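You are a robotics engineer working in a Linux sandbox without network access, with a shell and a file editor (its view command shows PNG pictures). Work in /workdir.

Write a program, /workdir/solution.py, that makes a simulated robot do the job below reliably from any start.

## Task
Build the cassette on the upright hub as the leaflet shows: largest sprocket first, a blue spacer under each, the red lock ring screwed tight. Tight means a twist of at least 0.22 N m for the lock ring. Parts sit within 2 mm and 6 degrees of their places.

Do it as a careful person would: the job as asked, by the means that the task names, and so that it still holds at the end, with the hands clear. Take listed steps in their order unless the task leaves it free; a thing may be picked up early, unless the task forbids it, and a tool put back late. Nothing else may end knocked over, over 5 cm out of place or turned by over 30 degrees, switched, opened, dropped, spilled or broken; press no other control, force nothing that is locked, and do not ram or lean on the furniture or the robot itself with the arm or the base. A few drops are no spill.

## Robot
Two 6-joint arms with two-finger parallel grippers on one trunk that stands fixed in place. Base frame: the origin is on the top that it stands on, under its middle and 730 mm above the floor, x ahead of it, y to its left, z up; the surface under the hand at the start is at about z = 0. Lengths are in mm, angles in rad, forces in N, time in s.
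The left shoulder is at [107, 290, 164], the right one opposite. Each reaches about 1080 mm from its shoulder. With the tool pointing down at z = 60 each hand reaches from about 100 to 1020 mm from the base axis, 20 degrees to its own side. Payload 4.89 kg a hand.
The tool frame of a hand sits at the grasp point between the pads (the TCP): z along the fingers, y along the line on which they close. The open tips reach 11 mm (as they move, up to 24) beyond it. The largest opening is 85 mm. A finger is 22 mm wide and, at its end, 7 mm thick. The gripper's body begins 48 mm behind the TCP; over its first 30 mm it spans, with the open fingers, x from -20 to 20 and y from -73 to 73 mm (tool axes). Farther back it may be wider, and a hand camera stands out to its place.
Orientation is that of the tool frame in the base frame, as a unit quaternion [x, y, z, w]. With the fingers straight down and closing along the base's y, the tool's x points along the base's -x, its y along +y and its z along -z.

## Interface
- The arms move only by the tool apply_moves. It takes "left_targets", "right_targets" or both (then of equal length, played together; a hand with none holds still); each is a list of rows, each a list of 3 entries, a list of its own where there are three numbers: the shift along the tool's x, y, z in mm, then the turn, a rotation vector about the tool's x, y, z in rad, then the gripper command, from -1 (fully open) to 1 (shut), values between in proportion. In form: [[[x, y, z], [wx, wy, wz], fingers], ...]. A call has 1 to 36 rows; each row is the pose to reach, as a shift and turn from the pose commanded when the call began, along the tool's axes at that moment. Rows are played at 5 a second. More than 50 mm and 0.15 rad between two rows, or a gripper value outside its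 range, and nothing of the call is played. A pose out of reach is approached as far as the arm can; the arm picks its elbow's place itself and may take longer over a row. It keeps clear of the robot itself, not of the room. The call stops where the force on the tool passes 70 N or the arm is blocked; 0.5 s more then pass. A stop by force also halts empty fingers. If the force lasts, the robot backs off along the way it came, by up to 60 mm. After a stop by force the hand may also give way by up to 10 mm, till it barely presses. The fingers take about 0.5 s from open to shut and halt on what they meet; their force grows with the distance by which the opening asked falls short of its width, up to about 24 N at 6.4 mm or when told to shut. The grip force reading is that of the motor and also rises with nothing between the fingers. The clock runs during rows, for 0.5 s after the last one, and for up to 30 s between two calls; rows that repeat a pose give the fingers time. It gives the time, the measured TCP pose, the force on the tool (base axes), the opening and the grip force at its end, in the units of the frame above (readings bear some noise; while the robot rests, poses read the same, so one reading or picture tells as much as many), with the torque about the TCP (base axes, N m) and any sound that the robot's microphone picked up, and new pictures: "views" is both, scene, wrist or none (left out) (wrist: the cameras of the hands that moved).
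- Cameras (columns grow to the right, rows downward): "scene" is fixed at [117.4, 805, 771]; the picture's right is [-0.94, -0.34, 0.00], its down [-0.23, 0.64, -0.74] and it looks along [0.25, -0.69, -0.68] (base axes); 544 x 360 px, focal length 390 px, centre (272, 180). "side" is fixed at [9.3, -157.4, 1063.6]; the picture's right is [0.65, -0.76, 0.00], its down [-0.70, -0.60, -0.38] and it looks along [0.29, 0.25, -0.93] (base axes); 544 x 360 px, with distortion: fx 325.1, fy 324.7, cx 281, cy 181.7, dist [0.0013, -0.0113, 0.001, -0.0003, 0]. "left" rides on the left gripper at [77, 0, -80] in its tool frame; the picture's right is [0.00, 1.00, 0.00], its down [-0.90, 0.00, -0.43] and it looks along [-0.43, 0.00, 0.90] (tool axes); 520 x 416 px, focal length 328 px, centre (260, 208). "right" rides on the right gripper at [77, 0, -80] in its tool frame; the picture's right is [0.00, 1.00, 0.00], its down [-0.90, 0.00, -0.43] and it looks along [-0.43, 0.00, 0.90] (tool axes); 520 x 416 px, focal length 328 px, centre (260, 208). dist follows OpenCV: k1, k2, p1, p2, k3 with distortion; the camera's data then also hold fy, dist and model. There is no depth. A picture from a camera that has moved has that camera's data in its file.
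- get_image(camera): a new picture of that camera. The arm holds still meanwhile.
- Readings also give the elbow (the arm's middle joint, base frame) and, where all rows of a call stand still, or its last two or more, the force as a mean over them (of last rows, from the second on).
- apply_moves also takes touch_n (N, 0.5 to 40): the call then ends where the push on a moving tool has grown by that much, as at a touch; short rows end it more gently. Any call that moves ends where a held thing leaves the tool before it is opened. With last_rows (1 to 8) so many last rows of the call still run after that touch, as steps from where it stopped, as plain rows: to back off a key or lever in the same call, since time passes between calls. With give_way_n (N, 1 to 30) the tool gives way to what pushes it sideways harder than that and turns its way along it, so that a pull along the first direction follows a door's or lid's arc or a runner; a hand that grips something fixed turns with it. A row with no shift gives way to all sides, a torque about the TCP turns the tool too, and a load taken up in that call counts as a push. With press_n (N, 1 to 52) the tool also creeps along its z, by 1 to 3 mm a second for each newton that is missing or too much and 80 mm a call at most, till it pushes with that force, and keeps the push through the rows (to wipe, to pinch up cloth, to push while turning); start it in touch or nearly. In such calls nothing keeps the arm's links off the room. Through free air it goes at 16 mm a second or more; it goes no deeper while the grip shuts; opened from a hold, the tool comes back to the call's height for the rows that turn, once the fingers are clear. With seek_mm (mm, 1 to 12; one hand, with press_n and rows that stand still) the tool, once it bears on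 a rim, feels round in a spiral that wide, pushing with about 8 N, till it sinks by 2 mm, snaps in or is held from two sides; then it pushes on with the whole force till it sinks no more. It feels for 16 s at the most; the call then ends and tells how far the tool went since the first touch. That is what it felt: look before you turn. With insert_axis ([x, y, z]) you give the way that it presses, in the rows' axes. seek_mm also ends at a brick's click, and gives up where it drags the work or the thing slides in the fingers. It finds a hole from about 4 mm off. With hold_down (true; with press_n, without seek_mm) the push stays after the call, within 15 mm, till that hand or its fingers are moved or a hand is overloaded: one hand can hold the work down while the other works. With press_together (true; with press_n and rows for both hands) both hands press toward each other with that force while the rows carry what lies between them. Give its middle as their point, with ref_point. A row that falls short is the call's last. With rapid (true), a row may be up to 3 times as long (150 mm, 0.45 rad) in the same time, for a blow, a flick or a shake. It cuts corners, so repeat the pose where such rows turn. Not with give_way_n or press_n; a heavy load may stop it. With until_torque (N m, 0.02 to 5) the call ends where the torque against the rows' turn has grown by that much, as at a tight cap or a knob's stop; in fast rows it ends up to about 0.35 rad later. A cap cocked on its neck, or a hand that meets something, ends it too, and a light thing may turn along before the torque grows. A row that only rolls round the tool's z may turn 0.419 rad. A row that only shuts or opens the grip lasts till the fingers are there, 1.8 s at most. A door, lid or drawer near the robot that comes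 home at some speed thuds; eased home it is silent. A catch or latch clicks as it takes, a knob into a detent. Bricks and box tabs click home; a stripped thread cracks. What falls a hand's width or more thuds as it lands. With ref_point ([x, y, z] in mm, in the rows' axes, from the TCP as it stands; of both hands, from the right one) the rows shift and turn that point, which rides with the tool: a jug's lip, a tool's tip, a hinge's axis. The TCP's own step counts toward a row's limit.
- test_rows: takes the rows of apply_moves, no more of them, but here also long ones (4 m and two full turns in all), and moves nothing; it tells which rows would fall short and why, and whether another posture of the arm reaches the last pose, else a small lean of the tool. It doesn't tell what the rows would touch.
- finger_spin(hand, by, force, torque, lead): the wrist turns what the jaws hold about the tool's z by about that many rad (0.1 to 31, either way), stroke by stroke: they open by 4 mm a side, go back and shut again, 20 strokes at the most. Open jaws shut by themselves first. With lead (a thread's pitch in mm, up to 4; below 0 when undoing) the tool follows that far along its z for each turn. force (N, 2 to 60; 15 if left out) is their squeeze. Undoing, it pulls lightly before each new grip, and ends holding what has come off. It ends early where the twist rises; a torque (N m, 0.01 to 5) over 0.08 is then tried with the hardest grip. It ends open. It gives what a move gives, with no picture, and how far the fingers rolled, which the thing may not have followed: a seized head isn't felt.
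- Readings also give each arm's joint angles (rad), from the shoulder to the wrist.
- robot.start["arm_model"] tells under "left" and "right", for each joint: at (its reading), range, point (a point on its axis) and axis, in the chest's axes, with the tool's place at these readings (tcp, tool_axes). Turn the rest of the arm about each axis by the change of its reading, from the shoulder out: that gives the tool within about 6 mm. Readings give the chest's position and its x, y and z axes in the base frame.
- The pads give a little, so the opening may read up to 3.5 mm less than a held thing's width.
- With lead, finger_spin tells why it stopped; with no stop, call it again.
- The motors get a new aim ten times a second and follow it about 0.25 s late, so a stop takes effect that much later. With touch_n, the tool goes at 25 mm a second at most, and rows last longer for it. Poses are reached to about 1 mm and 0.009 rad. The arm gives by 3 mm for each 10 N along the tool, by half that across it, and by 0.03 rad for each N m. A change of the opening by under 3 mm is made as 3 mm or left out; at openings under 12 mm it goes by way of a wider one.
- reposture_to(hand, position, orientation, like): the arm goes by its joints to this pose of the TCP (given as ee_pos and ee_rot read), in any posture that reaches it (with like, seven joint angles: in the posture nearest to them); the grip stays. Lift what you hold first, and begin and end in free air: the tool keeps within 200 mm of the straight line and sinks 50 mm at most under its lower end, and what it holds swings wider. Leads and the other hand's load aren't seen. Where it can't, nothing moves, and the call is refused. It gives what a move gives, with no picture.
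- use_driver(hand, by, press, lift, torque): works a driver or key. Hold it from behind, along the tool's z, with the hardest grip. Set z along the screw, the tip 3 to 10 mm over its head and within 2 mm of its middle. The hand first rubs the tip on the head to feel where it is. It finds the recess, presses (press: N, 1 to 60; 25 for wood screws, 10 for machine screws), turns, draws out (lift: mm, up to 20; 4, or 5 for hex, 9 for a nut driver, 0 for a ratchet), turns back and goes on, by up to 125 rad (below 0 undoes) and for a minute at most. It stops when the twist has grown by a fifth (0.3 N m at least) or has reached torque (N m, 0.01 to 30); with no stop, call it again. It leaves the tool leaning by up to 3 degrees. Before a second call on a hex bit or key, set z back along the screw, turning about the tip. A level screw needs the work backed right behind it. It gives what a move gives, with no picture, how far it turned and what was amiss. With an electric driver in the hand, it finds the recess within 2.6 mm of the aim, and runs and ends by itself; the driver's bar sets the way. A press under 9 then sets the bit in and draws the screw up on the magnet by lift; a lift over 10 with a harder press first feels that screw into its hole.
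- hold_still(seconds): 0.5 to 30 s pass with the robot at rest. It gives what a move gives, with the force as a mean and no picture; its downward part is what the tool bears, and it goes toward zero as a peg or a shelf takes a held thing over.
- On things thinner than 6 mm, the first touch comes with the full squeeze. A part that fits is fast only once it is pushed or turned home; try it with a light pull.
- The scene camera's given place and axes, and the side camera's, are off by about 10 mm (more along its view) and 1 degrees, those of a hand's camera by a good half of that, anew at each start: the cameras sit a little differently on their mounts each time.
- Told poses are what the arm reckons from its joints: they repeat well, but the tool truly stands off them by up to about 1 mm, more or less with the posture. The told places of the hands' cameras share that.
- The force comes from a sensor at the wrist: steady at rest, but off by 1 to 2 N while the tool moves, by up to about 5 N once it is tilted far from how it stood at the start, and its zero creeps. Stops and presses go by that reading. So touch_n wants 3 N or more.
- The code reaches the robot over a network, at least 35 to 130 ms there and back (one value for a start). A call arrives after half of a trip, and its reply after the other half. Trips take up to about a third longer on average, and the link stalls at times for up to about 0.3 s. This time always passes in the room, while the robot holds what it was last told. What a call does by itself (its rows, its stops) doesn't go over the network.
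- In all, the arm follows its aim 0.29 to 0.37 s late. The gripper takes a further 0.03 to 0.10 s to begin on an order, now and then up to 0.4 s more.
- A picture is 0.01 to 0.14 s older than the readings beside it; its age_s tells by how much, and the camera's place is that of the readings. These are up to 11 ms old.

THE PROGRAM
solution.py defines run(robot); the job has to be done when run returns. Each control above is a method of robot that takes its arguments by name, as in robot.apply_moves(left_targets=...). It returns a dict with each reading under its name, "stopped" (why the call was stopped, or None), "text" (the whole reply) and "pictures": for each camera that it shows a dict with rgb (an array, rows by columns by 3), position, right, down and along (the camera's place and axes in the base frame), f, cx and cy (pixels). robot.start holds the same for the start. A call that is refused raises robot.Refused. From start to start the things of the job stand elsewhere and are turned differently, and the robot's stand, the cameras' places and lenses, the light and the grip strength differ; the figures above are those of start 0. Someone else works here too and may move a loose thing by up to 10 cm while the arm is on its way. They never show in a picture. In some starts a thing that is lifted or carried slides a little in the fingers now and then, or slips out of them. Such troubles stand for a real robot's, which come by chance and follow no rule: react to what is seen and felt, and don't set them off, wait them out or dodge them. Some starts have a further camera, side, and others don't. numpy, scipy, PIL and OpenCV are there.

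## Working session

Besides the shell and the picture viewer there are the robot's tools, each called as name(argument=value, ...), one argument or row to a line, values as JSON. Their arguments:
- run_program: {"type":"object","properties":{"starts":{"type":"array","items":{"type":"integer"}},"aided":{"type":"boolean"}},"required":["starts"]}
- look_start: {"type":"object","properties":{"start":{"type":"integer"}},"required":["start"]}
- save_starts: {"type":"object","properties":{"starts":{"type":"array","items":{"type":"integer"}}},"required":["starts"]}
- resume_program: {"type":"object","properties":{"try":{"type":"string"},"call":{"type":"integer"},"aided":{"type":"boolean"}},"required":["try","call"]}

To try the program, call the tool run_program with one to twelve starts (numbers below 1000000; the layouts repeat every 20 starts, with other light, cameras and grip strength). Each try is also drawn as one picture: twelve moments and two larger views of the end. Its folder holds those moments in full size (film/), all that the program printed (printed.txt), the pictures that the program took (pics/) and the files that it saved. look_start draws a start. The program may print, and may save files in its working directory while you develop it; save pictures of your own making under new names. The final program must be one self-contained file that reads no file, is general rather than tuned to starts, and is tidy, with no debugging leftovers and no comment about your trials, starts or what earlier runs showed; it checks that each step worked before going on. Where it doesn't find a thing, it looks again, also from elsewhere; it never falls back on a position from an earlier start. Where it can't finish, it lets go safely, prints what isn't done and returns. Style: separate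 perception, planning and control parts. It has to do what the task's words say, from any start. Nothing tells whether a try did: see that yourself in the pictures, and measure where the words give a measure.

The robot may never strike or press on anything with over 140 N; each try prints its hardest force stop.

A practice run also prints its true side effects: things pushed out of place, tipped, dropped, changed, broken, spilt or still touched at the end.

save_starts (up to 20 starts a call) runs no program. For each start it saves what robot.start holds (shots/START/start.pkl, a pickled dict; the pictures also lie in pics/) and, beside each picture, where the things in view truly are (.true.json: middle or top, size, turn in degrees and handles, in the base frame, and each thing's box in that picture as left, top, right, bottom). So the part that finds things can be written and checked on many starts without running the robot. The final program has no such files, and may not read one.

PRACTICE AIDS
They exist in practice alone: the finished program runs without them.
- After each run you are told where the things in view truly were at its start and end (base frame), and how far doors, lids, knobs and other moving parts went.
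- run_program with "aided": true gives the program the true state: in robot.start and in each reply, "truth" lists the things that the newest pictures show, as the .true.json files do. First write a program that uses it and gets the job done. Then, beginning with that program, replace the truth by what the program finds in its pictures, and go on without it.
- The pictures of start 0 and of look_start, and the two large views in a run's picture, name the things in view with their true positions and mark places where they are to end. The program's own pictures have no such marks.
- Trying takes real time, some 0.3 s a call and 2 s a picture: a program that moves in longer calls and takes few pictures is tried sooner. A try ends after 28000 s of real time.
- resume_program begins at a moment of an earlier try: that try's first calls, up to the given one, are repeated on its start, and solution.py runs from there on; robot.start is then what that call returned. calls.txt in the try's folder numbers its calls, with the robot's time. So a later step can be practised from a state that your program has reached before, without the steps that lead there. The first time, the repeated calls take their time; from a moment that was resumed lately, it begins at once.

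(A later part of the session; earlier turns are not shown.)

View /workdir/runs/056_start6/film/09_145s.png

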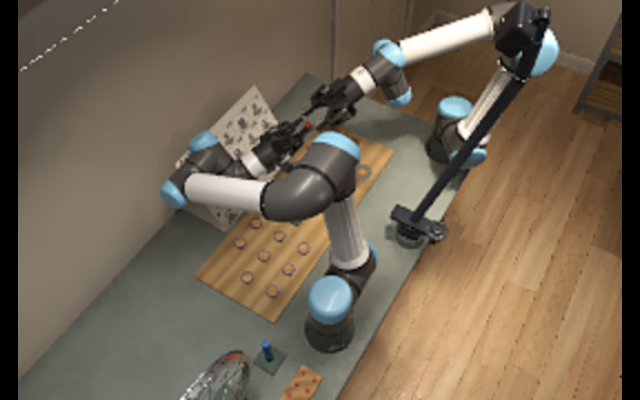

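run_program(
  starts=[454501,565604,676705,787807,898908,131310,242413,353519,464612,575706,686815,797902],
  aided=false,
)

```text
start 454501: the program ran to its end; ended at 1020 s after 572 calls; force stops 0; side effects: none; picture: runs/057_start454501/film.png
truly, at the start (base frame, mm): cassette spacer middle [220.0, 235.0, 26.0], turned -90.0 degrees; eighteen tooth sprocket middle [417.0, -40.0, 25.0], turned -90.0 degrees; cassette spacer middle [220.0, 325.0, 26.0], turned -90.0 degrees; seventeen tooth sprocket middle [213.0, -145.0, 25.0], turned -73.0 degrees; cassette spacer middle [220.0, 415.0, 26.0], turned -90.0 degrees; sixteen tooth sprocket middle [417.0, -250.0, 25.0], turned -56.0 degrees; cassette spacer middle [315.0, 235.0, 26.0], turned -90.0 degrees; fifteen tooth sprocket middle [315.0, -145.0, 25.0], turned -39.0 degrees; cassette spacer middle [315.0, 325.0, 26.0], turned -90.0 degrees; fourteen tooth sprocket middle [417.0, -145.0, 25.0], turned -22.0 degrees; cassette spacer middle [315.0, 415.0, 26.0], turned -90.0 degrees; thirteen tooth sprocket middle [213.0, -40.0, 25.0], turned -5.0 degrees; cassette spacer middle [410.0, 235.0, 26.0], turned -90.0 degrees; twelve tooth sprocket middle [315.0, -250.0, 25.0], turned 12.0 degrees; cassette spacer middle [410.0, 325.0, 26.0], turned -90.0 degrees; eleven tooth sprocket middle [315.0, -40.0, 25.0], turned 29.0 degrees
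truly, at the end (base frame, mm): cassette spacer middle [335.0, 95.0, 102.0], turned -100.0 degrees; eighteen tooth sprocket middle [335.0, 95.0, 100.0], turned -89.0 degrees; cassette spacer middle [335.0, 95.0, 97.0], turned -99.0 degrees; seventeen tooth sprocket middle [335.0, 95.0, 105.0], turned -90.0 degrees; cassette spacer middle [335.0, 95.0, 107.0], turned -110.0 degrees; sixteen tooth sprocket middle [335.0, 95.0, 109.0], turned -90.0 degrees; cassette spacer middle [335.0, 95.0, 112.0], turned -100.0 degrees; fifteen tooth sprocket middle [335.0, 95.0, 114.0], turned -90.0 degrees; cassette spacer middle [335.0, 95.0, 117.0], turned -100.0 degrees; fourteen tooth sprocket middle [335.0, 95.0, 119.0], turned -90.0 degrees; cassette spacer middle [335.0, 95.0, 121.0], turned -100.0 degrees; thirteen tooth sprocket middle [335.0, 95.0, 124.0], turned -90.0 degrees; cassette spacer middle [335.0, 95.0, 126.0], turned -101.0 degrees; twelve tooth sprocket middle [335.0, 95.0, 129.0], turned 29.0 degrees; cassette spacer middle [335.0, 95.0, 131.0], turned -102.0 degrees; eleven tooth sprocket middle [335.0, 95.0, 134.0], turned -90.0 degrees
The cassette is built and the lock ring is tight.

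start 565604: the program ran to its end; ended at 1032 s after 543 calls; force stops 0; side effects: none; picture: runs/057_start565604/film.png
truly, at the start (base frame, mm): cassette spacer middle [270.0, 235.0, 26.0], turned -90.0 degrees; eighteen tooth sprocket middle [467.0, -40.0, 25.0], turned -90.0 degrees; cassette spacer middle [270.0, 325.0, 26.0], turned -90.0 degrees; seventeen tooth sprocket middle [263.0, -145.0, 25.0], turned -73.0 degrees; cassette spacer middle [270.0, 415.0, 26.0], turned -90.0 degrees; sixteen tooth sprocket middle [467.0, -250.0, 25.0], turned -56.0 degrees; cassette spacer middle [365.0, 235.0, 26.0], turned -90.0 degrees; fifteen tooth sprocket middle [365.0, -145.0, 25.0], turned -39.0 degrees; cassette spacer middle [365.0, 325.0, 26.0], turned -90.0 degrees; fourteen tooth sprocket middle [467.0, -145.0, 25.0], turned -22.0 degrees; cassette spacer middle [365.0, 415.0, 26.0], turned -90.0 degrees; thirteen tooth sprocket middle [263.0, -40.0, 25.0], turned -5.0 degrees; cassette spacer middle [460.0, 235.0, 26.0], turned -90.0 degrees; twelve tooth sprocket middle [365.0, -250.0, 25.0], turned 12.0 degrees; cassette spacer middle [460.0, 325.0, 26.0], turned -90.0 degrees; eleven tooth sprocket middle [365.0, -40.0, 25.0], turned 29.0 degrees
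truly, at the end (base frame, mm): cassette spacer middle [385.0, 95.0, 97.0], turned -100.0 degrees; eighteen tooth sprocket middle [385.0, 95.0, 100.0], turned -90.0 degrees; cassette spacer middle [385.0, 95.0, 107.0], turned -100.0 degrees; seventeen tooth sprocket middle [385.0, 95.0, 105.0], turned -90.0 degrees; cassette spacer middle [385.0, 95.0, 102.0], turned -100.0 degrees; sixteen tooth sprocket middle [385.0, 95.0, 109.0], turned -90.0 degrees; cassette spacer middle [385.0, 95.0, 112.0], turned -101.0 degrees; fifteen tooth sprocket middle [385.0, 95.0, 114.0], turned -90.0 degrees; cassette spacer middle [385.0, 95.0, 117.0], turned -101.0 degrees; fourteen tooth sprocket middle [385.0, 95.0, 119.0], turned -90.0 degrees; cassette spacer middle [385.0, 95.0, 121.0], turned -100.0 degrees; thirteen tooth sprocket middle [385.0, 95.0, 124.0], turned -91.0 degrees; cassette spacer middle [385.0, 95.0, 126.0], turned -102.0 degrees; twelve tooth sprocket middle [385.0, 95.0, 129.0], turned 28.0 degrees; cassette spacer middle [385.0, 95.0, 131.0], turned -101.0 degrees; eleven tooth sprocket middle [385.0, 95.0, 133.0], turned -92.0 degrees
The cassette is built and the lock ring is tight.

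start 676705: the program ran to its end; ended at 1495 s after 958 calls; force stops 0; side effects: cas lock is still touched; picture: runs/057_start676705/film.png
truly, at the start (base frame, mm): cassette spacer middle [220.0, 235.0, 26.0], turned -90.0 degrees; eighteen tooth sprocket middle [417.0, -40.0, 25.0], turned -90.0 degrees; cassette spacer middle [220.0, 325.0, 26.0], turned -90.0 degrees; seventeen tooth sprocket middle [213.0, -145.0, 25.0], turned -73.0 degrees; cassette spacer middle [220.0, 415.0, 26.0], turned -90.0 degrees; sixteen tooth sprocket middle [417.0, -250.0, 25.0], turned -56.0 degrees; cassette spacer middle [315.0, 235.0, 26.0], turned -90.0 degrees; fifteen tooth sprocket middle [315.0, -145.0, 25.0], turned -39.0 degrees; cassette spacer middle [315.0, 325.0, 26.0], turned -90.0 degrees; fourteen tooth sprocket middle [417.0, -145.0, 25.0], turned -22.0 degrees; cassette spacer middle [315.0, 415.0, 26.0], turned -90.0 degrees; thirteen tooth sprocket middle [213.0, -40.0, 25.0], turned -5.0 degrees; cassette spacer middle [410.0, 235.0, 26.0], turned -90.0 degrees; twelve tooth sprocket middle [315.0, -250.0, 25.0], turned 12.0 degrees; cassette spacer middle [410.0, 325.0, 26.0], turned -90.0 degrees; eleven tooth sprocket middle [315.0, -40.0, 25.0], turned 29.0 degrees
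truly, at the end (base frame, mm): cassette spacer middle [335.0, 95.0, 107.0], turned -100.0 degrees; eighteen tooth sprocket middle [335.0, 94.0, 100.0], turned -90.0 degrees; cassette spacer middle [335.0, 94.0, 97.0], turned -100.0 degrees; seventeen tooth sprocket middle [335.0, 94.0, 105.0], turned -90.0 degrees; cassette spacer middle [335.0, 95.0, 102.0], turned -101.0 degrees; sixteen tooth sprocket middle [335.0, 94.0, 109.0], turned -90.0 degrees; cassette spacer middle [335.0, 95.0, 112.0], turned -101.0 degrees; fifteen tooth sprocket middle [335.0, 94.0, 114.0], turned -90.0 degrees; cassette spacer middle [335.0, 95.0, 117.0], turned -100.0 degrees; fourteen tooth sprocket middle [335.0, 95.0, 119.0], turned -90.0 degrees; thirteen tooth sprocket middle [335.0, 94.0, 124.0], turned -90.0 degrees; cassette spacer middle [335.0, 95.0, 126.0], turned -101.0 degrees; twelve tooth sprocket middle [335.0, 95.0, 129.0], turned 29.0 degrees; cassette spacer middle [335.0, 94.0, 131.0], turned -66.0 degrees; eleven tooth sprocket middle [340.0, 103.0, 134.0], turned 62.0 degrees; lock ring middle [334.0, 97.0, 177.0], turned -105.0 degrees
Trying again: the right hand did not get through (stopped in row 8 (right hand): the held thing left the tool; the commanded pose is now the measured one).
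Trying again: no 17-tooth sprocket is to be seen.
Trying again: no 17-tooth sprocket is to be seen.
Trying again: no 17-tooth sprocket is to be seen.
The lock ring is not in its place.
Trying again: the fingers missed the lock ring.
Trying again: no lock ring is to be seen.
The lock ring is not in its place.
The lock ring is not in its place.
Taking the lock ring off again: the top sprocket has shifted under the lock ring.
Not done (the right hand did not get through (out of reach)): the lock ring is not known to be tight.
The hand could not be taken clear: the right hand did not get through (out of reach).

start 787807: the program ran to its end; ended at 1026 s after 568 calls; force stops 0; side effects: none; picture: runs/057_start787807/film.png
truly, at the start (base frame, mm): cassette spacer middle [220.0, 235.0, 26.0], turned -90.0 degrees; eighteen tooth sprocket middle [417.0, -40.0, 25.0], turned -90.0 degrees; cassette spacer middle [220.0, 325.0, 26.0], turned -90.0 degrees; seventeen tooth sprocket middle [213.0, -145.0, 25.0], turned -73.0 degrees; cassette spacer middle [220.0, 415.0, 26.0], turned -90.0 degrees; sixteen tooth sprocket middle [417.0, -250.0, 25.0], turned -56.0 degrees; cassette spacer middle [315.0, 235.0, 26.0], turned -90.0 degrees; fifteen tooth sprocket middle [315.0, -145.0, 25.0], turned -39.0 degrees; cassette spacer middle [315.0, 325.0, 26.0], turned -90.0 degrees; fourteen tooth sprocket middle [417.0, -145.0, 25.0], turned -22.0 degrees; cassette spacer middle [315.0, 415.0, 26.0], turned -90.0 degrees; thirteen tooth sprocket middle [213.0, -40.0, 25.0], turned -5.0 degrees; cassette spacer middle [410.0, 235.0, 26.0], turned -90.0 degrees; twelve tooth sprocket middle [315.0, -250.0, 25.0], turned 12.0 degrees; cassette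 spacer middle [410.0, 325.0, 26.0], turned -90.0 degrees; eleven tooth sprocket middle [315.0, -40.0, 25.0], turned 29.0 degrees
truly, at the end (base frame, mm): cassette spacer middle [335.0, 95.0, 107.0], turned -100.0 degrees; eighteen tooth sprocket middle [335.0, 95.0, 100.0], turned -90.0 degrees; cassette spacer middle [335.0, 95.0, 102.0], turned -100.0 degrees; seventeen tooth sprocket middle [335.0, 95.0, 105.0], turned -90.0 degrees; cassette spacer middle [335.0, 95.0, 97.0], turned -100.0 degrees; sixteen tooth sprocket middle [335.0, 95.0, 109.0], turned -91.0 degrees; cassette spacer middle [335.0, 95.0, 121.0], turned -100.0 degrees; fifteen tooth sprocket middle [335.0, 95.0, 114.0], turned -90.0 degrees; cassette spacer middle [335.0, 95.0, 117.0], turned -100.0 degrees; fourteen tooth sprocket middle [335.0, 95.0, 119.0], turned -90.0 degrees; cassette spacer middle [335.0, 95.0, 112.0], turned -101.0 degrees; thirteen tooth sprocket middle [335.0, 95.0, 124.0], turned -90.0 degrees; cassette spacer middle [335.0, 95.0, 126.0], turned -101.0 degrees; twelve tooth sprocket middle [335.0, 95.0, 129.0], turned 29.0 degrees; cassette spacer middle [335.0, 95.0, 131.0], turned -102.0 degrees; eleven tooth sprocket middle [335.0, 95.0, 134.0], turned -92.0 degrees
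The cassette is built and the lock ring is tight.

start 898908: the program ran to its end; ended at 1012 s after 534 calls; force stops 0; side effects: none; picture: runs/057_start898908/film.png
truly, at the start (base frame, mm): cassette spacer middle [270.0, 185.0, 26.0], turned -90.0 degrees; eighteen tooth sprocket middle [467.0, -90.0, 25.0], turned -90.0 degrees; cassette spacer middle [270.0, 275.0, 26.0], turned -90.0 degrees; seventeen tooth sprocket middle [263.0, -195.0, 25.0], turned -73.0 degrees; cassette spacer middle [270.0, 365.0, 26.0], turned -90.0 degrees; sixteen tooth sprocket middle [467.0, -300.0, 25.0], turned -56.0 degrees; cassette spacer middle [365.0, 185.0, 26.0], turned -90.0 degrees; fifteen tooth sprocket middle [365.0, -195.0, 25.0], turned -39.0 degrees; cassette spacer middle [365.0, 275.0, 26.0], turned -90.0 degrees; fourteen tooth sprocket middle [467.0, -195.0, 25.0], turned -22.0 degrees; cassette spacer middle [365.0, 365.0, 26.0], turned -90.0 degrees; thirteen tooth sprocket middle [263.0, -90.0, 25.0], turned -5.0 degrees; cassette spacer middle [460.0, 185.0, 26.0], turned -90.0 degrees; twelve tooth sprocket middle [365.0, -300.0, 25.0], turned 12.0 degrees; cassette spacer middle [460.0, 275.0, 26.0], turned -90.0 degrees; eleven tooth sprocket middle [365.0, -90.0, 25.0], turned 29.0 degrees
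truly, at the end (base frame, mm): cassette spacer middle [385.0, 45.0, 107.0], turned -99.0 degrees; eighteen tooth sprocket middle [385.0, 45.0, 100.0], turned -90.0 degrees; cassette spacer middle [385.0, 45.0, 102.0], turned -100.0 degrees; seventeen tooth sprocket middle [385.0, 45.0, 105.0], turned -90.0 degrees; cassette spacer middle [385.0, 45.0, 97.0], turned -100.0 degrees; sixteen tooth sprocket middle [385.0, 45.0, 109.0], turned -90.0 degrees; cassette spacer middle [385.0, 45.0, 121.0], turned -100.0 degrees; fifteen tooth sprocket middle [385.0, 45.0, 114.0], turned -90.0 degrees; cassette spacer middle [385.0, 45.0, 117.0], turned -100.0 degrees; fourteen tooth sprocket middle [385.0, 45.0, 119.0], turned -90.0 degrees; cassette spacer middle [385.0, 45.0, 112.0], turned -100.0 degrees; thirteen tooth sprocket middle [385.0, 45.0, 124.0], turned -90.0 degrees; cassette spacer middle [385.0, 45.0, 131.0], turned -101.0 degrees; twelve tooth sprocket middle [385.0, 45.0, 129.0], turned 29.0 degrees; cassette spacer middle [385.0, 45.0, 126.0], turned -100.0 degrees; eleven tooth sprocket middle [385.0, 45.0, 133.0], turned -91.0 degrees
The cassette is built and the lock ring is tight.

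start 131310: the program ran to its end; ended at 1069 s after 582 calls; force stops 0; side effects: none; picture: runs/057_start131310/film.png
truly, at the start (base frame, mm): cassette spacer middle [220.0, 235.0, 26.0], turned -90.0 degrees; eighteen tooth sprocket middle [417.0, -40.0, 25.0], turned -90.0 degrees; cassette spacer middle [220.0, 325.0, 26.0], turned -90.0 degrees; seventeen tooth sprocket middle [213.0, -145.0, 25.0], turned -73.0 degrees; cassette spacer middle [220.0, 415.0, 26.0], turned -90.0 degrees; sixteen tooth sprocket middle [417.0, -250.0, 25.0], turned -56.0 degrees; cassette spacer middle [315.0, 235.0, 26.0], turned -90.0 degrees; fifteen tooth sprocket middle [315.0, -145.0, 25.0], turned -39.0 degrees; cassette spacer middle [315.0, 325.0, 26.0], turned -90.0 degrees; fourteen tooth sprocket middle [417.0, -145.0, 25.0], turned -22.0 degrees; cassette spacer middle [315.0, 415.0, 26.0], turned -90.0 degrees; thirteen tooth sprocket middle [213.0, -40.0, 25.0], turned -5.0 degrees; cassette spacer middle [410.0, 235.0, 26.0], turned -90.0 degrees; twelve tooth sprocket middle [315.0, -250.0, 25.0], turned 12.0 degrees; cassette spacer middle [410.0, 325.0, 26.0], turned -90.0 degrees; eleven tooth sprocket middle [315.0, -40.0, 25.0], turned 29.0 degrees
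truly, at the end (base frame, mm): cassette spacer middle [335.0, 96.0, 97.0], turned -100.0 degrees; eighteen tooth sprocket middle [335.0, 96.0, 100.0], turned -90.0 degrees; cassette spacer middle [335.0, 96.0, 102.0], turned -100.0 degrees; seventeen tooth sprocket middle [335.0, 96.0, 105.0], turned -90.0 degrees; cassette spacer middle [335.0, 96.0, 107.0], turned -100.0 degrees; sixteen tooth sprocket middle [335.0, 96.0, 109.0], turned -90.0 degrees; fifteen tooth sprocket middle [335.0, 96.0, 114.0], turned -90.0 degrees; cassette spacer middle [335.0, 96.0, 117.0], turned -99.0 degrees; fourteen tooth sprocket middle [335.0, 96.0, 119.0], turned -90.0 degrees; cassette spacer middle [335.0, 96.0, 121.0], turned -100.0 degrees; thirteen tooth sprocket middle [335.0, 96.0, 124.0], turned -90.0 degrees; cassette spacer middle [335.0, 96.0, 126.0], turned -100.0 degrees; twelve tooth sprocket middle [335.0, 96.0, 129.0], turned 29.0 degrees; cassette spacer middle [335.0, 96.0, 131.0], turned -104.0 degrees; eleven tooth sprocket middle [335.0, 96.0, 134.0], turned -91.0 degrees; lock ring middle [335.0, 96.0, 135.0], turned -167.0 degrees
The cassette is built and the lock ring is tight.

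start 242413: the program ran to its end; ended at 1012 s after 571 calls; force stops 0; side effects: none; picture: runs/057_start242413/film.png
truly, at the start (base frame, mm): cassette spacer middle [220.0, 235.0, 26.0], turned -90.0 degrees; eighteen tooth sprocket middle [417.0, -40.0, 25.0], turned -90.0 degrees; cassette spacer middle [220.0, 325.0, 26.0], turned -90.0 degrees; seventeen tooth sprocket middle [213.0, -145.0, 25.0], turned -73.0 degrees; cassette spacer middle [220.0, 415.0, 26.0], turned -90.0 degrees; sixteen tooth sprocket middle [417.0, -250.0, 25.0], turned -56.0 degrees; cassette spacer middle [315.0, 235.0, 26.0], turned -90.0 degrees; fifteen tooth sprocket middle [315.0, -145.0, 25.0], turned -39.0 degrees; cassette spacer middle [315.0, 325.0, 26.0], turned -90.0 degrees; fourteen tooth sprocket middle [417.0, -145.0, 25.0], turned -22.0 degrees; cassette spacer middle [315.0, 415.0, 26.0], turned -90.0 degrees; thirteen tooth sprocket middle [213.0, -40.0, 25.0], turned -5.0 degrees; cassette spacer middle [410.0, 235.0, 26.0], turned -90.0 degrees; twelve tooth sprocket middle [315.0, -250.0, 25.0], turned 12.0 degrees; cassette spacer middle [410.0, 325.0, 26.0], turned -90.0 degrees; eleven tooth sprocket middle [315.0, -40.0, 25.0], turned 29.0 degrees
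truly, at the end (base frame, mm): cassette spacer middle [335.0, 95.0, 102.0], turned -100.0 degrees; eighteen tooth sprocket middle [335.0, 95.0, 100.0], turned -90.0 degrees; cassette spacer middle [335.0, 95.0, 97.0], turned -100.0 degrees; seventeen tooth sprocket middle [335.0, 95.0, 105.0], turned -90.0 degrees; sixteen tooth sprocket middle [335.0, 95.0, 109.0], turned -90.0 degrees; cassette spacer middle [335.0, 95.0, 112.0], turned -100.0 degrees; fifteen tooth sprocket middle [335.0, 95.0, 114.0], turned -90.0 degrees; cassette spacer middle [335.0, 95.0, 121.0], turned -100.0 degrees; fourteen tooth sprocket middle [335.0, 95.0, 119.0], turned -90.0 degrees; cassette spacer middle [335.0, 95.0, 117.0], turned -100.0 degrees; thirteen tooth sprocket middle [335.0, 95.0, 124.0], turned -90.0 degrees; twelve tooth sprocket middle [335.0, 95.0, 129.0], turned 29.0 degrees; cassette spacer middle [335.0, 95.0, 131.0], turned -101.0 degrees; eleven tooth sprocket middle [335.0, 95.0, 134.0], turned -92.0 degrees; lock ring middle [335.0, 95.0, 135.0], turned 147.0 degrees; rear hub middle [335.0, 95.0, 76.0], turned -90.0 degrees
The cassette is built and the lock ring is tight.

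start 353519: the program ran to its end; ended at 1028 s after 577 calls; force stops 0; side effects: none; picture: runs/057_start353519/film.png
truly, at the start (base frame, mm): cassette spacer middle [220.0, 235.0, 26.0], turned -90.0 degrees; eighteen tooth sprocket middle [417.0, -40.0, 25.0], turned -90.0 degrees; cassette spacer middle [220.0, 325.0, 26.0], turned -90.0 degrees; seventeen tooth sprocket middle [213.0, -145.0, 25.0], turned -73.0 degrees; cassette spacer middle [220.0, 415.0, 26.0], turned -90.0 degrees; sixteen tooth sprocket middle [417.0, -250.0, 25.0], turned -56.0 degrees; cassette spacer middle [315.0, 235.0, 26.0], turned -90.0 degrees; fifteen tooth sprocket middle [315.0, -145.0, 25.0], turned -39.0 degrees; cassette spacer middle [315.0, 325.0, 26.0], turned -90.0 degrees; fourteen tooth sprocket middle [417.0, -145.0, 25.0], turned -22.0 degrees; cassette spacer middle [315.0, 415.0, 26.0], turned -90.0 degrees; thirteen tooth sprocket middle [213.0, -40.0, 25.0], turned -5.0 degrees; cassette spacer middle [410.0, 235.0, 26.0], turned -90.0 degrees; twelve tooth sprocket middle [315.0, -250.0, 25.0], turned 12.0 degrees; cassette spacer middle [410.0, 325.0, 26.0], turned -90.0 degrees; eleven tooth sprocket middle [315.0, -40.0, 25.0], turned 29.0 degrees
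truly, at the end (base frame, mm): cassette spacer middle [335.0, 95.0, 107.0], turned -100.0 degrees; eighteen tooth sprocket middle [335.0, 95.0, 100.0], turned -90.0 degrees; cassette spacer middle [335.0, 95.0, 102.0], turned -100.0 degrees; seventeen tooth sprocket middle [335.0, 95.0, 105.0], turned -90.0 degrees; cassette spacer middle [335.0, 95.0, 97.0], turned -100.0 degrees; sixteen tooth sprocket middle [335.0, 95.0, 109.0], turned -90.0 degrees; cassette spacer middle [335.0, 95.0, 121.0], turned -100.0 degrees; fifteen tooth sprocket middle [335.0, 95.0, 114.0], turned -91.0 degrees; cassette spacer middle [335.0, 95.0, 117.0], turned -100.0 degrees; fourteen tooth sprocket middle [335.0, 95.0, 119.0], turned -90.0 degrees; cassette spacer middle [335.0, 95.0, 112.0], turned -100.0 degrees; thirteen tooth sprocket middle [335.0, 95.0, 124.0], turned -91.0 degrees; cassette spacer middle [335.0, 95.0, 131.0], turned -100.0 degrees; twelve tooth sprocket middle [335.0, 95.0, 129.0], turned 29.0 degrees; cassette spacer middle [335.0, 95.0, 126.0], turned -100.0 degrees; eleven tooth sprocket middle [335.0, 95.0, 133.0], turned -92.0 degrees
The cassette is built and the lock ring is tight.

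start 464612: the program ran to its end; ended at 1012 s after 560 calls; force stops 0; side effects: none; picture: runs/057_start464612/film.png
truly, at the start (base frame, mm): cassette spacer middle [220.0, 235.0, 26.0], turned -90.0 degrees; eighteen tooth sprocket middle [417.0, -40.0, 25.0], turned -90.0 degrees; cassette spacer middle [220.0, 325.0, 26.0], turned -90.0 degrees; seventeen tooth sprocket middle [213.0, -145.0, 25.0], turned -73.0 degrees; cassette spacer middle [220.0, 415.0, 26.0], turned -90.0 degrees; sixteen tooth sprocket middle [417.0, -250.0, 25.0], turned -56.0 degrees; cassette spacer middle [315.0, 235.0, 26.0], turned -90.0 degrees; fifteen tooth sprocket middle [315.0, -145.0, 25.0], turned -39.0 degrees; cassette spacer middle [315.0, 325.0, 26.0], turned -90.0 degrees; fourteen tooth sprocket middle [417.0, -145.0, 25.0], turned -22.0 degrees; cassette spacer middle [315.0, 415.0, 26.0], turned -90.0 degrees; thirteen tooth sprocket middle [213.0, -40.0, 25.0], turned -5.0 degrees; cassette spacer middle [410.0, 235.0, 26.0], turned -90.0 degrees; twelve tooth sprocket middle [315.0, -250.0, 25.0], turned 12.0 degrees; cassette spacer middle [410.0, 325.0, 26.0], turned -90.0 degrees; eleven tooth sprocket middle [315.0, -40.0, 25.0], turned 29.0 degrees
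truly, at the end (base frame, mm): cassette spacer middle [335.0, 95.0, 107.0], turned -100.0 degrees; eighteen tooth sprocket middle [335.0, 95.0, 100.0], turned -90.0 degrees; cassette spacer middle [335.0, 95.0, 102.0], turned -100.0 degrees; seventeen tooth sprocket middle [335.0, 95.0, 105.0], turned -90.0 degrees; cassette spacer middle [335.0, 95.0, 97.0], turned -100.0 degrees; sixteen tooth sprocket middle [335.0, 95.0, 109.0], turned -90.0 degrees; cassette spacer middle [335.0, 95.0, 112.0], turned -100.0 degrees; fifteen tooth sprocket middle [335.0, 95.0, 114.0], turned -90.0 degrees; cassette spacer middle [335.0, 95.0, 121.0], turned -100.0 degrees; fourteen tooth sprocket middle [335.0, 95.0, 119.0], turned -90.0 degrees; cassette spacer middle [335.0, 95.0, 117.0], turned -101.0 degrees; thirteen tooth sprocket middle [335.0, 95.0, 124.0], turned -89.0 degrees; cassette spacer middle [335.0, 95.0, 126.0], turned -100.0 degrees; twelve tooth sprocket middle [335.0, 95.0, 129.0], turned 29.0 degrees; cassette spacer middle [335.0, 95.0, 131.0], turned -101.0 degrees; eleven tooth sprocket middle [335.0, 96.0, 134.0], turned -92.0 degrees
The cassette is built and the lock ring is tight.

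start 575706: the program ran to its end; ended at 1041 s after 542 calls; force stops 0; side effects: none; picture: runs/057_start575706/film.png
truly, at the start (base frame, mm): cassette spacer middle [270.0, 235.0, 26.0], turned -90.0 degrees; eighteen tooth sprocket middle [467.0, -40.0, 25.0], turned -90.0 degrees; cassette spacer middle [270.0, 325.0, 26.0], turned -90.0 degrees; seventeen tooth sprocket middle [263.0, -145.0, 25.0], turned -73.0 degrees; cassette spacer middle [270.0, 415.0, 26.0], turned -90.0 degrees; sixteen tooth sprocket middle [467.0, -250.0, 25.0], turned -56.0 degrees; cassette spacer middle [365.0, 235.0, 26.0], turned -90.0 degrees; fifteen tooth sprocket middle [365.0, -145.0, 25.0], turned -39.0 degrees; cassette spacer middle [365.0, 325.0, 26.0], turned -90.0 degrees; fourteen tooth sprocket middle [467.0, -145.0, 25.0], turned -22.0 degrees; cassette spacer middle [365.0, 415.0, 26.0], turned -90.0 degrees; thirteen tooth sprocket middle [263.0, -40.0, 25.0], turned -5.0 degrees; cassette spacer middle [460.0, 235.0, 26.0], turned -90.0 degrees; twelve tooth sprocket middle [365.0, -250.0, 25.0], turned 12.0 degrees; cassette spacer middle [460.0, 325.0, 26.0], turned -90.0 degrees; eleven tooth sprocket middle [365.0, -40.0, 25.0], turned 29.0 degrees
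truly, at the end (base frame, mm): cassette spacer middle [385.0, 95.0, 97.0], turned -101.0 degrees; eighteen tooth sprocket middle [385.0, 95.0, 100.0], turned -91.0 degrees; cassette spacer middle [385.0, 95.0, 102.0], turned -102.0 degrees; seventeen tooth sprocket middle [385.0, 95.0, 105.0], turned -90.0 degrees; cassette spacer middle [385.0, 95.0, 107.0], turned -101.0 degrees; sixteen tooth sprocket middle [385.0, 95.0, 109.0], turned -90.0 degrees; cassette spacer middle [385.0, 95.0, 112.0], turned -100.0 degrees; fifteen tooth sprocket middle [385.0, 95.0, 114.0], turned -90.0 degrees; cassette spacer middle [385.0, 95.0, 117.0], turned -100.0 degrees; fourteen tooth sprocket middle [385.0, 95.0, 119.0], turned -90.0 degrees; cassette spacer middle [385.0, 95.0, 121.0], turned -100.0 degrees; thirteen tooth sprocket middle [385.0, 95.0, 124.0], turned -90.0 degrees; cassette spacer middle [385.0, 95.0, 126.0], turned -101.0 degrees; twelve tooth sprocket middle [385.0, 95.0, 129.0], turned 28.0 degrees; cassette spacer middle [385.0, 95.0, 131.0], turned -102.0 degrees; eleven tooth sprocket middle [385.0, 95.0, 134.0], turned -91.0 degrees
The cassette is built and the lock ring is tight.

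start 686815: the program ran to its end; ended at 1064 s after 593 calls; force stops 0; side effects: none; picture: runs/057_start686815/film.png
truly, at the start (base frame, mm): cassette spacer middle [220.0, 235.0, 26.0], turned -90.0 degrees; eighteen tooth sprocket middle [417.0, -40.0, 25.0], turned -90.0 degrees; cassette spacer middle [220.0, 325.0, 26.0], turned -90.0 degrees; seventeen tooth sprocket middle [213.0, -145.0, 25.0], turned -73.0 degrees; cassette spacer middle [220.0, 415.0, 26.0], turned -90.0 degrees; sixteen tooth sprocket middle [417.0, -250.0, 25.0], turned -56.0 degrees; cassette spacer middle [315.0, 235.0, 26.0], turned -90.0 degrees; fifteen tooth sprocket middle [315.0, -145.0, 25.0], turned -39.0 degrees; cassette spacer middle [315.0, 325.0, 26.0], turned -90.0 degrees; fourteen tooth sprocket middle [417.0, -145.0, 25.0], turned -22.0 degrees; cassette spacer middle [315.0, 415.0, 26.0], turned -90.0 degrees; thirteen tooth sprocket middle [213.0, -40.0, 25.0], turned -5.0 degrees; cassette spacer middle [410.0, 235.0, 26.0], turned -90.0 degrees; twelve tooth sprocket middle [315.0, -250.0, 25.0], turned 12.0 degrees; cassette spacer middle [410.0, 325.0, 26.0], turned -90.0 degrees; eleven tooth sprocket middle [315.0, -40.0, 25.0], turned 29.0 degrees
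truly, at the end (base frame, mm): cassette spacer middle [335.0, 95.0, 107.0], turned -100.0 degrees; eighteen tooth sprocket middle [335.0, 95.0, 100.0], turned -91.0 degrees; cassette spacer middle [335.0, 95.0, 102.0], turned -61.0 degrees; seventeen tooth sprocket middle [335.0, 95.0, 105.0], turned -90.0 degrees; cassette spacer middle [335.0, 95.0, 97.0], turned -101.0 degrees; sixteen tooth sprocket middle [335.0, 95.0, 109.0], turned -91.0 degrees; cassette spacer middle [335.0, 95.0, 121.0], turned -99.0 degrees; fifteen tooth sprocket middle [335.0, 95.0, 114.0], turned -90.0 degrees; cassette spacer middle [335.0, 95.0, 117.0], turned -100.0 degrees; fourteen tooth sprocket middle [335.0, 95.0, 119.0], turned -90.0 degrees; cassette spacer middle [335.0, 95.0, 112.0], turned -101.0 degrees; thirteen tooth sprocket middle [334.0, 95.0, 124.0], turned -91.0 degrees; cassette spacer middle [334.0, 95.0, 131.0], turned -101.0 degrees; twelve tooth sprocket middle [335.0, 95.0, 129.0], turned 29.0 degrees; cassette spacer middle [335.0, 95.0, 126.0], turned -99.0 degrees; eleven tooth sprocket middle [334.0, 95.0, 133.0], turned -92.0 degrees
The cassette is built and the lock ring is tight.

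start 797902: the program ran to its end; ended at 1049 s after 531 calls; force stops 0; side effects: none; picture: runs/057_start797902/film.png
truly, at the start (base frame, mm): cassette spacer middle [270.0, 185.0, 26.0], turned -90.0 degrees; eighteen tooth sprocket middle [467.0, -90.0, 25.0], turned -90.0 degrees; cassette spacer middle [270.0, 275.0, 26.0], turned -90.0 degrees; seventeen tooth sprocket middle [263.0, -195.0, 25.0], turned -73.0 degrees; cassette spacer middle [270.0, 365.0, 26.0], turned -90.0 degrees; sixteen tooth sprocket middle [467.0, -300.0, 25.0], turned -56.0 degrees; cassette spacer middle [365.0, 185.0, 26.0], turned -90.0 degrees; fifteen tooth sprocket middle [365.0, -195.0, 25.0], turned -39.0 degrees; cassette spacer middle [365.0, 275.0, 26.0], turned -90.0 degrees; fourteen tooth sprocket middle [467.0, -195.0, 25.0], turned -22.0 degrees; cassette spacer middle [365.0, 365.0, 26.0], turned -90.0 degrees; thirteen tooth sprocket middle [263.0, -90.0, 25.0], turned -5.0 degrees; cassette spacer middle [460.0, 185.0, 26.0], turned -90.0 degrees; twelve tooth sprocket middle [365.0, -300.0, 25.0], turned 12.0 degrees; cassette spacer middle [460.0, 275.0, 26.0], turned -90.0 degrees; eleven tooth sprocket middle [365.0, -90.0, 25.0], turned 29.0 degrees
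truly, at the end (base frame, mm): cassette spacer middle [385.0, 45.0, 107.0], turned -100.0 degrees; eighteen tooth sprocket middle [385.0, 45.0, 100.0], turned -90.0 degrees; cassette spacer middle [385.0, 45.0, 102.0], turned -101.0 degrees; seventeen tooth sprocket middle [385.0, 45.0, 105.0], turned -90.0 degrees; cassette spacer middle [385.0, 45.0, 97.0], turned -100.0 degrees; sixteen tooth sprocket middle [385.0, 45.0, 109.0], turned -90.0 degrees; cassette spacer middle [385.0, 45.0, 121.0], turned -100.0 degrees; fifteen tooth sprocket middle [385.0, 45.0, 114.0], turned -91.0 degrees; cassette spacer middle [385.0, 45.0, 117.0], turned -101.0 degrees; fourteen tooth sprocket middle [385.0, 45.0, 119.0], turned -91.0 degrees; cassette spacer middle [385.0, 45.0, 112.0], turned -100.0 degrees; thirteen tooth sprocket middle [385.0, 45.0, 124.0], turned -90.0 degrees; cassette spacer middle [385.0, 45.0, 126.0], turned -101.0 degrees; twelve tooth sprocket middle [385.0, 45.0, 129.0], turned 29.0 degrees; cassette spacer middle [385.0, 45.0, 131.0], turned -104.0 degrees; eleven tooth sprocket middle [385.0, 45.0, 134.0], turned -92.0 degrees
The cassette is built and the lock ring is tight.
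```

```bash
cd /workdir && cmp solution.py old/solution_v4_final.py && ls runs | grep 057 && ls runs/057_start676705 && ls runs/057_start676705/pics | wc -l && ls runs/057_start676705/pics | tail -40 && tail -70 runs/057_start676705/calls.txt | cut -c1-120
```

```text
057_start131310
057_start242413
057_start353519
057_start454501
057_start464612
057_start565604
057_start575706
057_start676705
057_start686815
057_start787807
057_start797902
057_start898908
calls.txt
film
film.png
pics
printed.txt
solution.py
424
915_left.json
915_left.png
918_left.json
918_left.png
921_left.json
921_left.png
924_left.json
924_left.png
928_right.json
928_right.png
931_right.json
931_right.png
934_right.json
934_right.png
937_right.json
937_right.png
940_right.json
940_right.png
943_right.json
943_right.png
950_right.json
950_right.png
952_right.json
952_right.png
964_right.json
964_right.png
967_right.json
967_right.png
973_right.json
973_right.png
985_right.json
985_right.png
988_right.json
988_right.png
994_right.json
994_right.png
996_right.json
996_right.png
998_right.json
998_right.png
889 1400.7 s get_image
890 1400.8 s test_rows
891 1402.3 s apply_moves
892 1402.4 s get_image
893 1404.9 s apply_moves
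894 1406.1 s apply_moves
895 1407.2 s apply_moves
896 1407.3 s test_rows
897 1410.5 s apply_moves
898 1410.6 s get_image
899 1413.6 s apply_moves
900 1413.7 s get_image
901 1415.0 s test_rows
902 1416.1 s apply_moves
903 1417.7 s apply_moves
904 1419.0 s apply_moves
905 1421.2 s apply_moves
906 1422.5 s apply_moves
907 1423.8 s apply_moves
908 1424.6 s apply_moves
909 1425.5 s apply_moves
910 1426.9 s apply_moves
911 1428.8 s apply_moves
912 1428.8 s get_image
913 1430.2 s apply_moves
914 1431.3 s apply_moves
915 1431.4 s get_image
916 1433.1 s apply_moves
917 1436.3 s apply_moves
918 1437.6 s apply_moves
919 1438.6 s apply_moves
920 1439.7 s apply_moves
921 1439.8 s get_image
922 1441.3 s test_rows
923 1442.3 s apply_moves
924 1444.6 s apply_moves
925 1446.0 s apply_moves
926 1448.1 s apply_moves
927 1449.3 s apply_moves
928 1450.8 s apply_moves
929 1451.7 s apply_moves
930 1452.7 s apply_moves
931 1454.0 s apply_moves
932 1455.8 s apply_moves
933 1455.9 s get_image
934 1457.4 s apply_moves
935 1458.5 s apply_moves
936 1458.6 s get_image
937 1460.3 s apply_moves
938 1463.5 s apply_moves
939 1464.8 s apply_moves
940 1466.0 s apply_moves
941 1467.1 s apply_moves
942 1467.2 s get_image
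943 1469.4 s apply_moves
944 1469.4 s get_image
945 1472.0 s apply_moves
946 1472.1 s get_image
947 1475.1 s apply_moves
948 1484.1 s finger_spin
949 1485.7 s hold_still
950 1486.8 s apply_moves
951 1487.8 s apply_moves
952 1489.3 s apply_moves
953 1490.1 s apply_moves
954 1491.0 s apply_moves
955 1492.0 s apply_moves
956 1492.9 s apply_moves
957 1493.7 s apply_moves
958 1494.6 s apply_moves
```

View /workdir/runs/057_start676705/film.png

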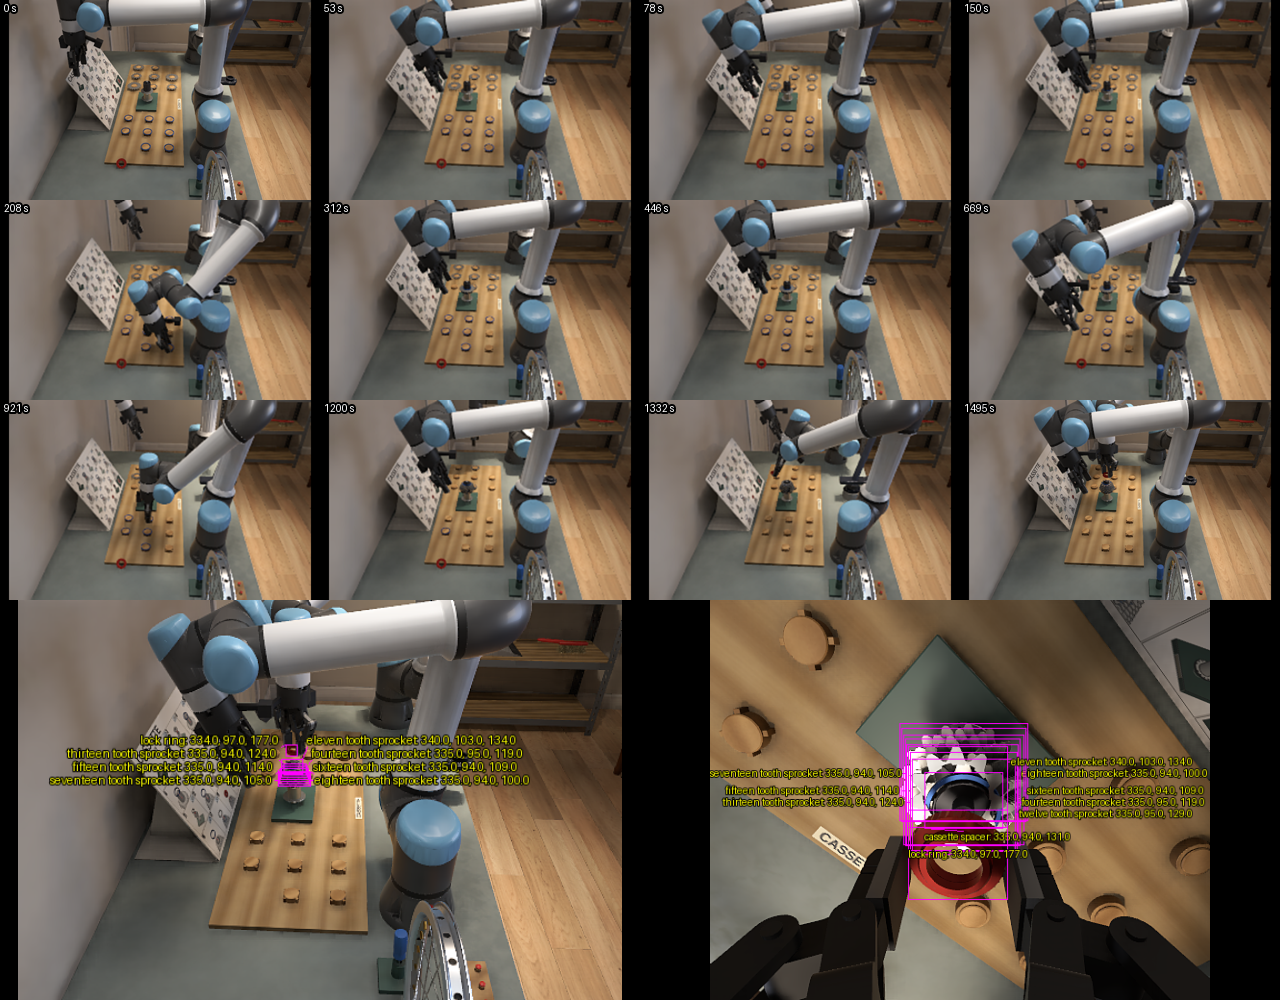

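```bash
cd /workdir && cat tmp/seq.py; cat tmp/replay.py; cat tmp/off.py; ls runs/057_start676705/pics | grep png | tail -48 | tr '\n' ' '; grep -n "get_image" runs/057_start676705/calls.txt | tail -48 | cut -d: -f2 | tr '\n' ';'
```

```text
import json,glob,re,sys,numpy as np
d,lo,hi=sys.argv[1],int(sys.argv[2]),int(sys.argv[3])
calls={int(l.split()[0]):l.split()[1:] for l in open(d+'/calls.txt') if l[0].isdigit()}
fs=sorted(glob.glob(d+'/pics/*.json'),key=lambda f:int(re.search(r'(\d+)_',f.split('/')[-1]).group(1)))
for f in fs:
    n=int(f.split('/')[-1].split('_')[0])
    if lo<n<hi:
        j=json.load(open(f)); r=np.array(j['right']); y=round(np.degrees(np.arctan2(r[1],r[0]))-90)
        p=np.array(j['position'])
        if len(sys.argv)>4 or p[2]<200 or p[2]>390: print(f.split('/')[-1][:-5].replace('right','R').replace('left','L'),calls.get(n,[''])[0],np.round(p).astype(int),y,end=' | ')
print()
trace=lambda *a:None
exec(open('tmp/off.py').read())
import json,re
from PIL import Image
def P(d,n,opening=85.3,mount=IDENTITY):
    f=glob.glob(f'{d}/pics/{n:03d}_*.json')[0]; j=json.load(open(f)); j['rgb']=np.array(Image.open(f[:-4]+'png').convert('RGB'))
    return View(j,opening,mount)
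def numbers(d,side): return sorted(int(os.path.basename(f).split('_')[0]) for f in glob.glob(f'{d}/pics/*_{side}.json'))
def calib(d,side,hub):
    ns=[n for n in numbers(d,side) if n>0]; ns=ns[1:6] if side=='right' else ns[:5]
    return fit_mount([P(d,n) for n in ns],hub,0)
import sys,pickle,glob,os
sys.path.insert(0,'tmp')
from geo import gam,mont,crop
for f in sorted(glob.glob('src/[123]0_*.py'))+sorted(glob.glob('src/2[1-9]_*.py')): exec(compile(open(f).read(),f,'exec'))
def ps(P): return f'{np.round(P.p,2)} yaw {np.degrees(P.yaw):.2f} tilt {np.round(np.degrees(P.R[:2,2]),2)}'
np.set_printoptions(suppress=True,linewidth=200)
def V(run,n,offset=0.0):
    run=glob.glob(f'runs/{run:03d}_*')[0] if isinstance(run,int) else run
    d=pickle.load(open(f'{run}/v_{n}.pkl','rb'))
    v=View(d['pic'],d['opening'],Pose(**d['mount']),offset); v.extra=d.get('extra'); return v
def overlay(v,items,u=260,w=260,h=110,s=3,g=.7):
    im=np.ascontiguousarray(gam(crop(v.rgb,u,w,h,s),g))
    for C,P in items:
        for c in C:
            pts,q,n,vis,fo=locate_edges(v,c,P,1.5); uv=v.project(P.apply(pts)); e=((uv-q)*n).sum(1)
            for (a,b),vi,f,ee in zip((uv-.5-[u-h,w-h])*s,vis,fo,e):
                if vi: cv2.circle(im,(int(a*16),int(b*16)),14,(0,255,0) if f and abs(ee)<.9 else (255,0,0),-1,cv2.LINE_AA,4)
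    return im
784_right.png 787_right.png 793_right.png 798_left.png 802_left.png 809_left.png 812_left.png 819_left.png 824_right.png 828_right.png 835_right.png 838_right.png 844_right.png 849_left.png 851_left.png 855_left.png 863_left.png 866_left.png 872_left.png 886_left.png 889_left.png 892_left.png 895_left.png 899_right.png 902_right.png 905_right.png 909_left.png 912_left.png 915_left.png 918_left.png 921_left.png 924_left.png 928_right.png 931_right.png 934_right.png 937_right.png 940_right.png 943_right.png 950_right.png 952_right.png 964_right.png 967_right.png 973_right.png 985_right.png 988_right.png 994_right.png 996_right.png 998_right.png 735 1217.9 s get_image;738 1220.4 s get_image;744 1232.0 s get_image;749 1237.1 s get_image;753 1244.6 s get_image;760 1254.3 s get_image;763 1256.6 s get_image;769 1266.8 s get_image;774 1272.5 s get_image;778 1280.7 s get_image;785 1292.6 s get_image;788 1294.9 s get_image;794 1303.1 s get_image;799 1310.2 s get_image;801 1311.6 s get_image;805 1320.4 s get_image;812 1332.5 s get_image;815 1334.9 s get_image;821 1343.0 s get_image;835 1357.2 s get_image;838 1359.1 s get_image;841 1361.0 s get_image;844 1362.6 s get_image;848 1366.5 s get_image;851 1368.4 s get_image;854 1370.0 s get_image;858 1375.8 s get_image;861 1378.4 s get_image;864 1380.2 s get_image;867 1382.9 s get_image;870 1385.3 s get_image;873 1387.7 s get_image;877 1393.0 s get_image;880 1394.9 s get_image;883 1396.7 s get_image;886 1398.5 s get_image;889 1400.7 s get_image;892 1402.4 s get_image;898 1410.6 s get_image;900 1413.7 s get_image;912 1428.8 s get_image;915 1431.4 s get_image;921 1439.8 s get_image;933 1455.9 s get_image;936 1458.6 s get_image;942 1467.2 s get_image;944 1469.4 s get_image;946 1472.1 s get_image;
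```

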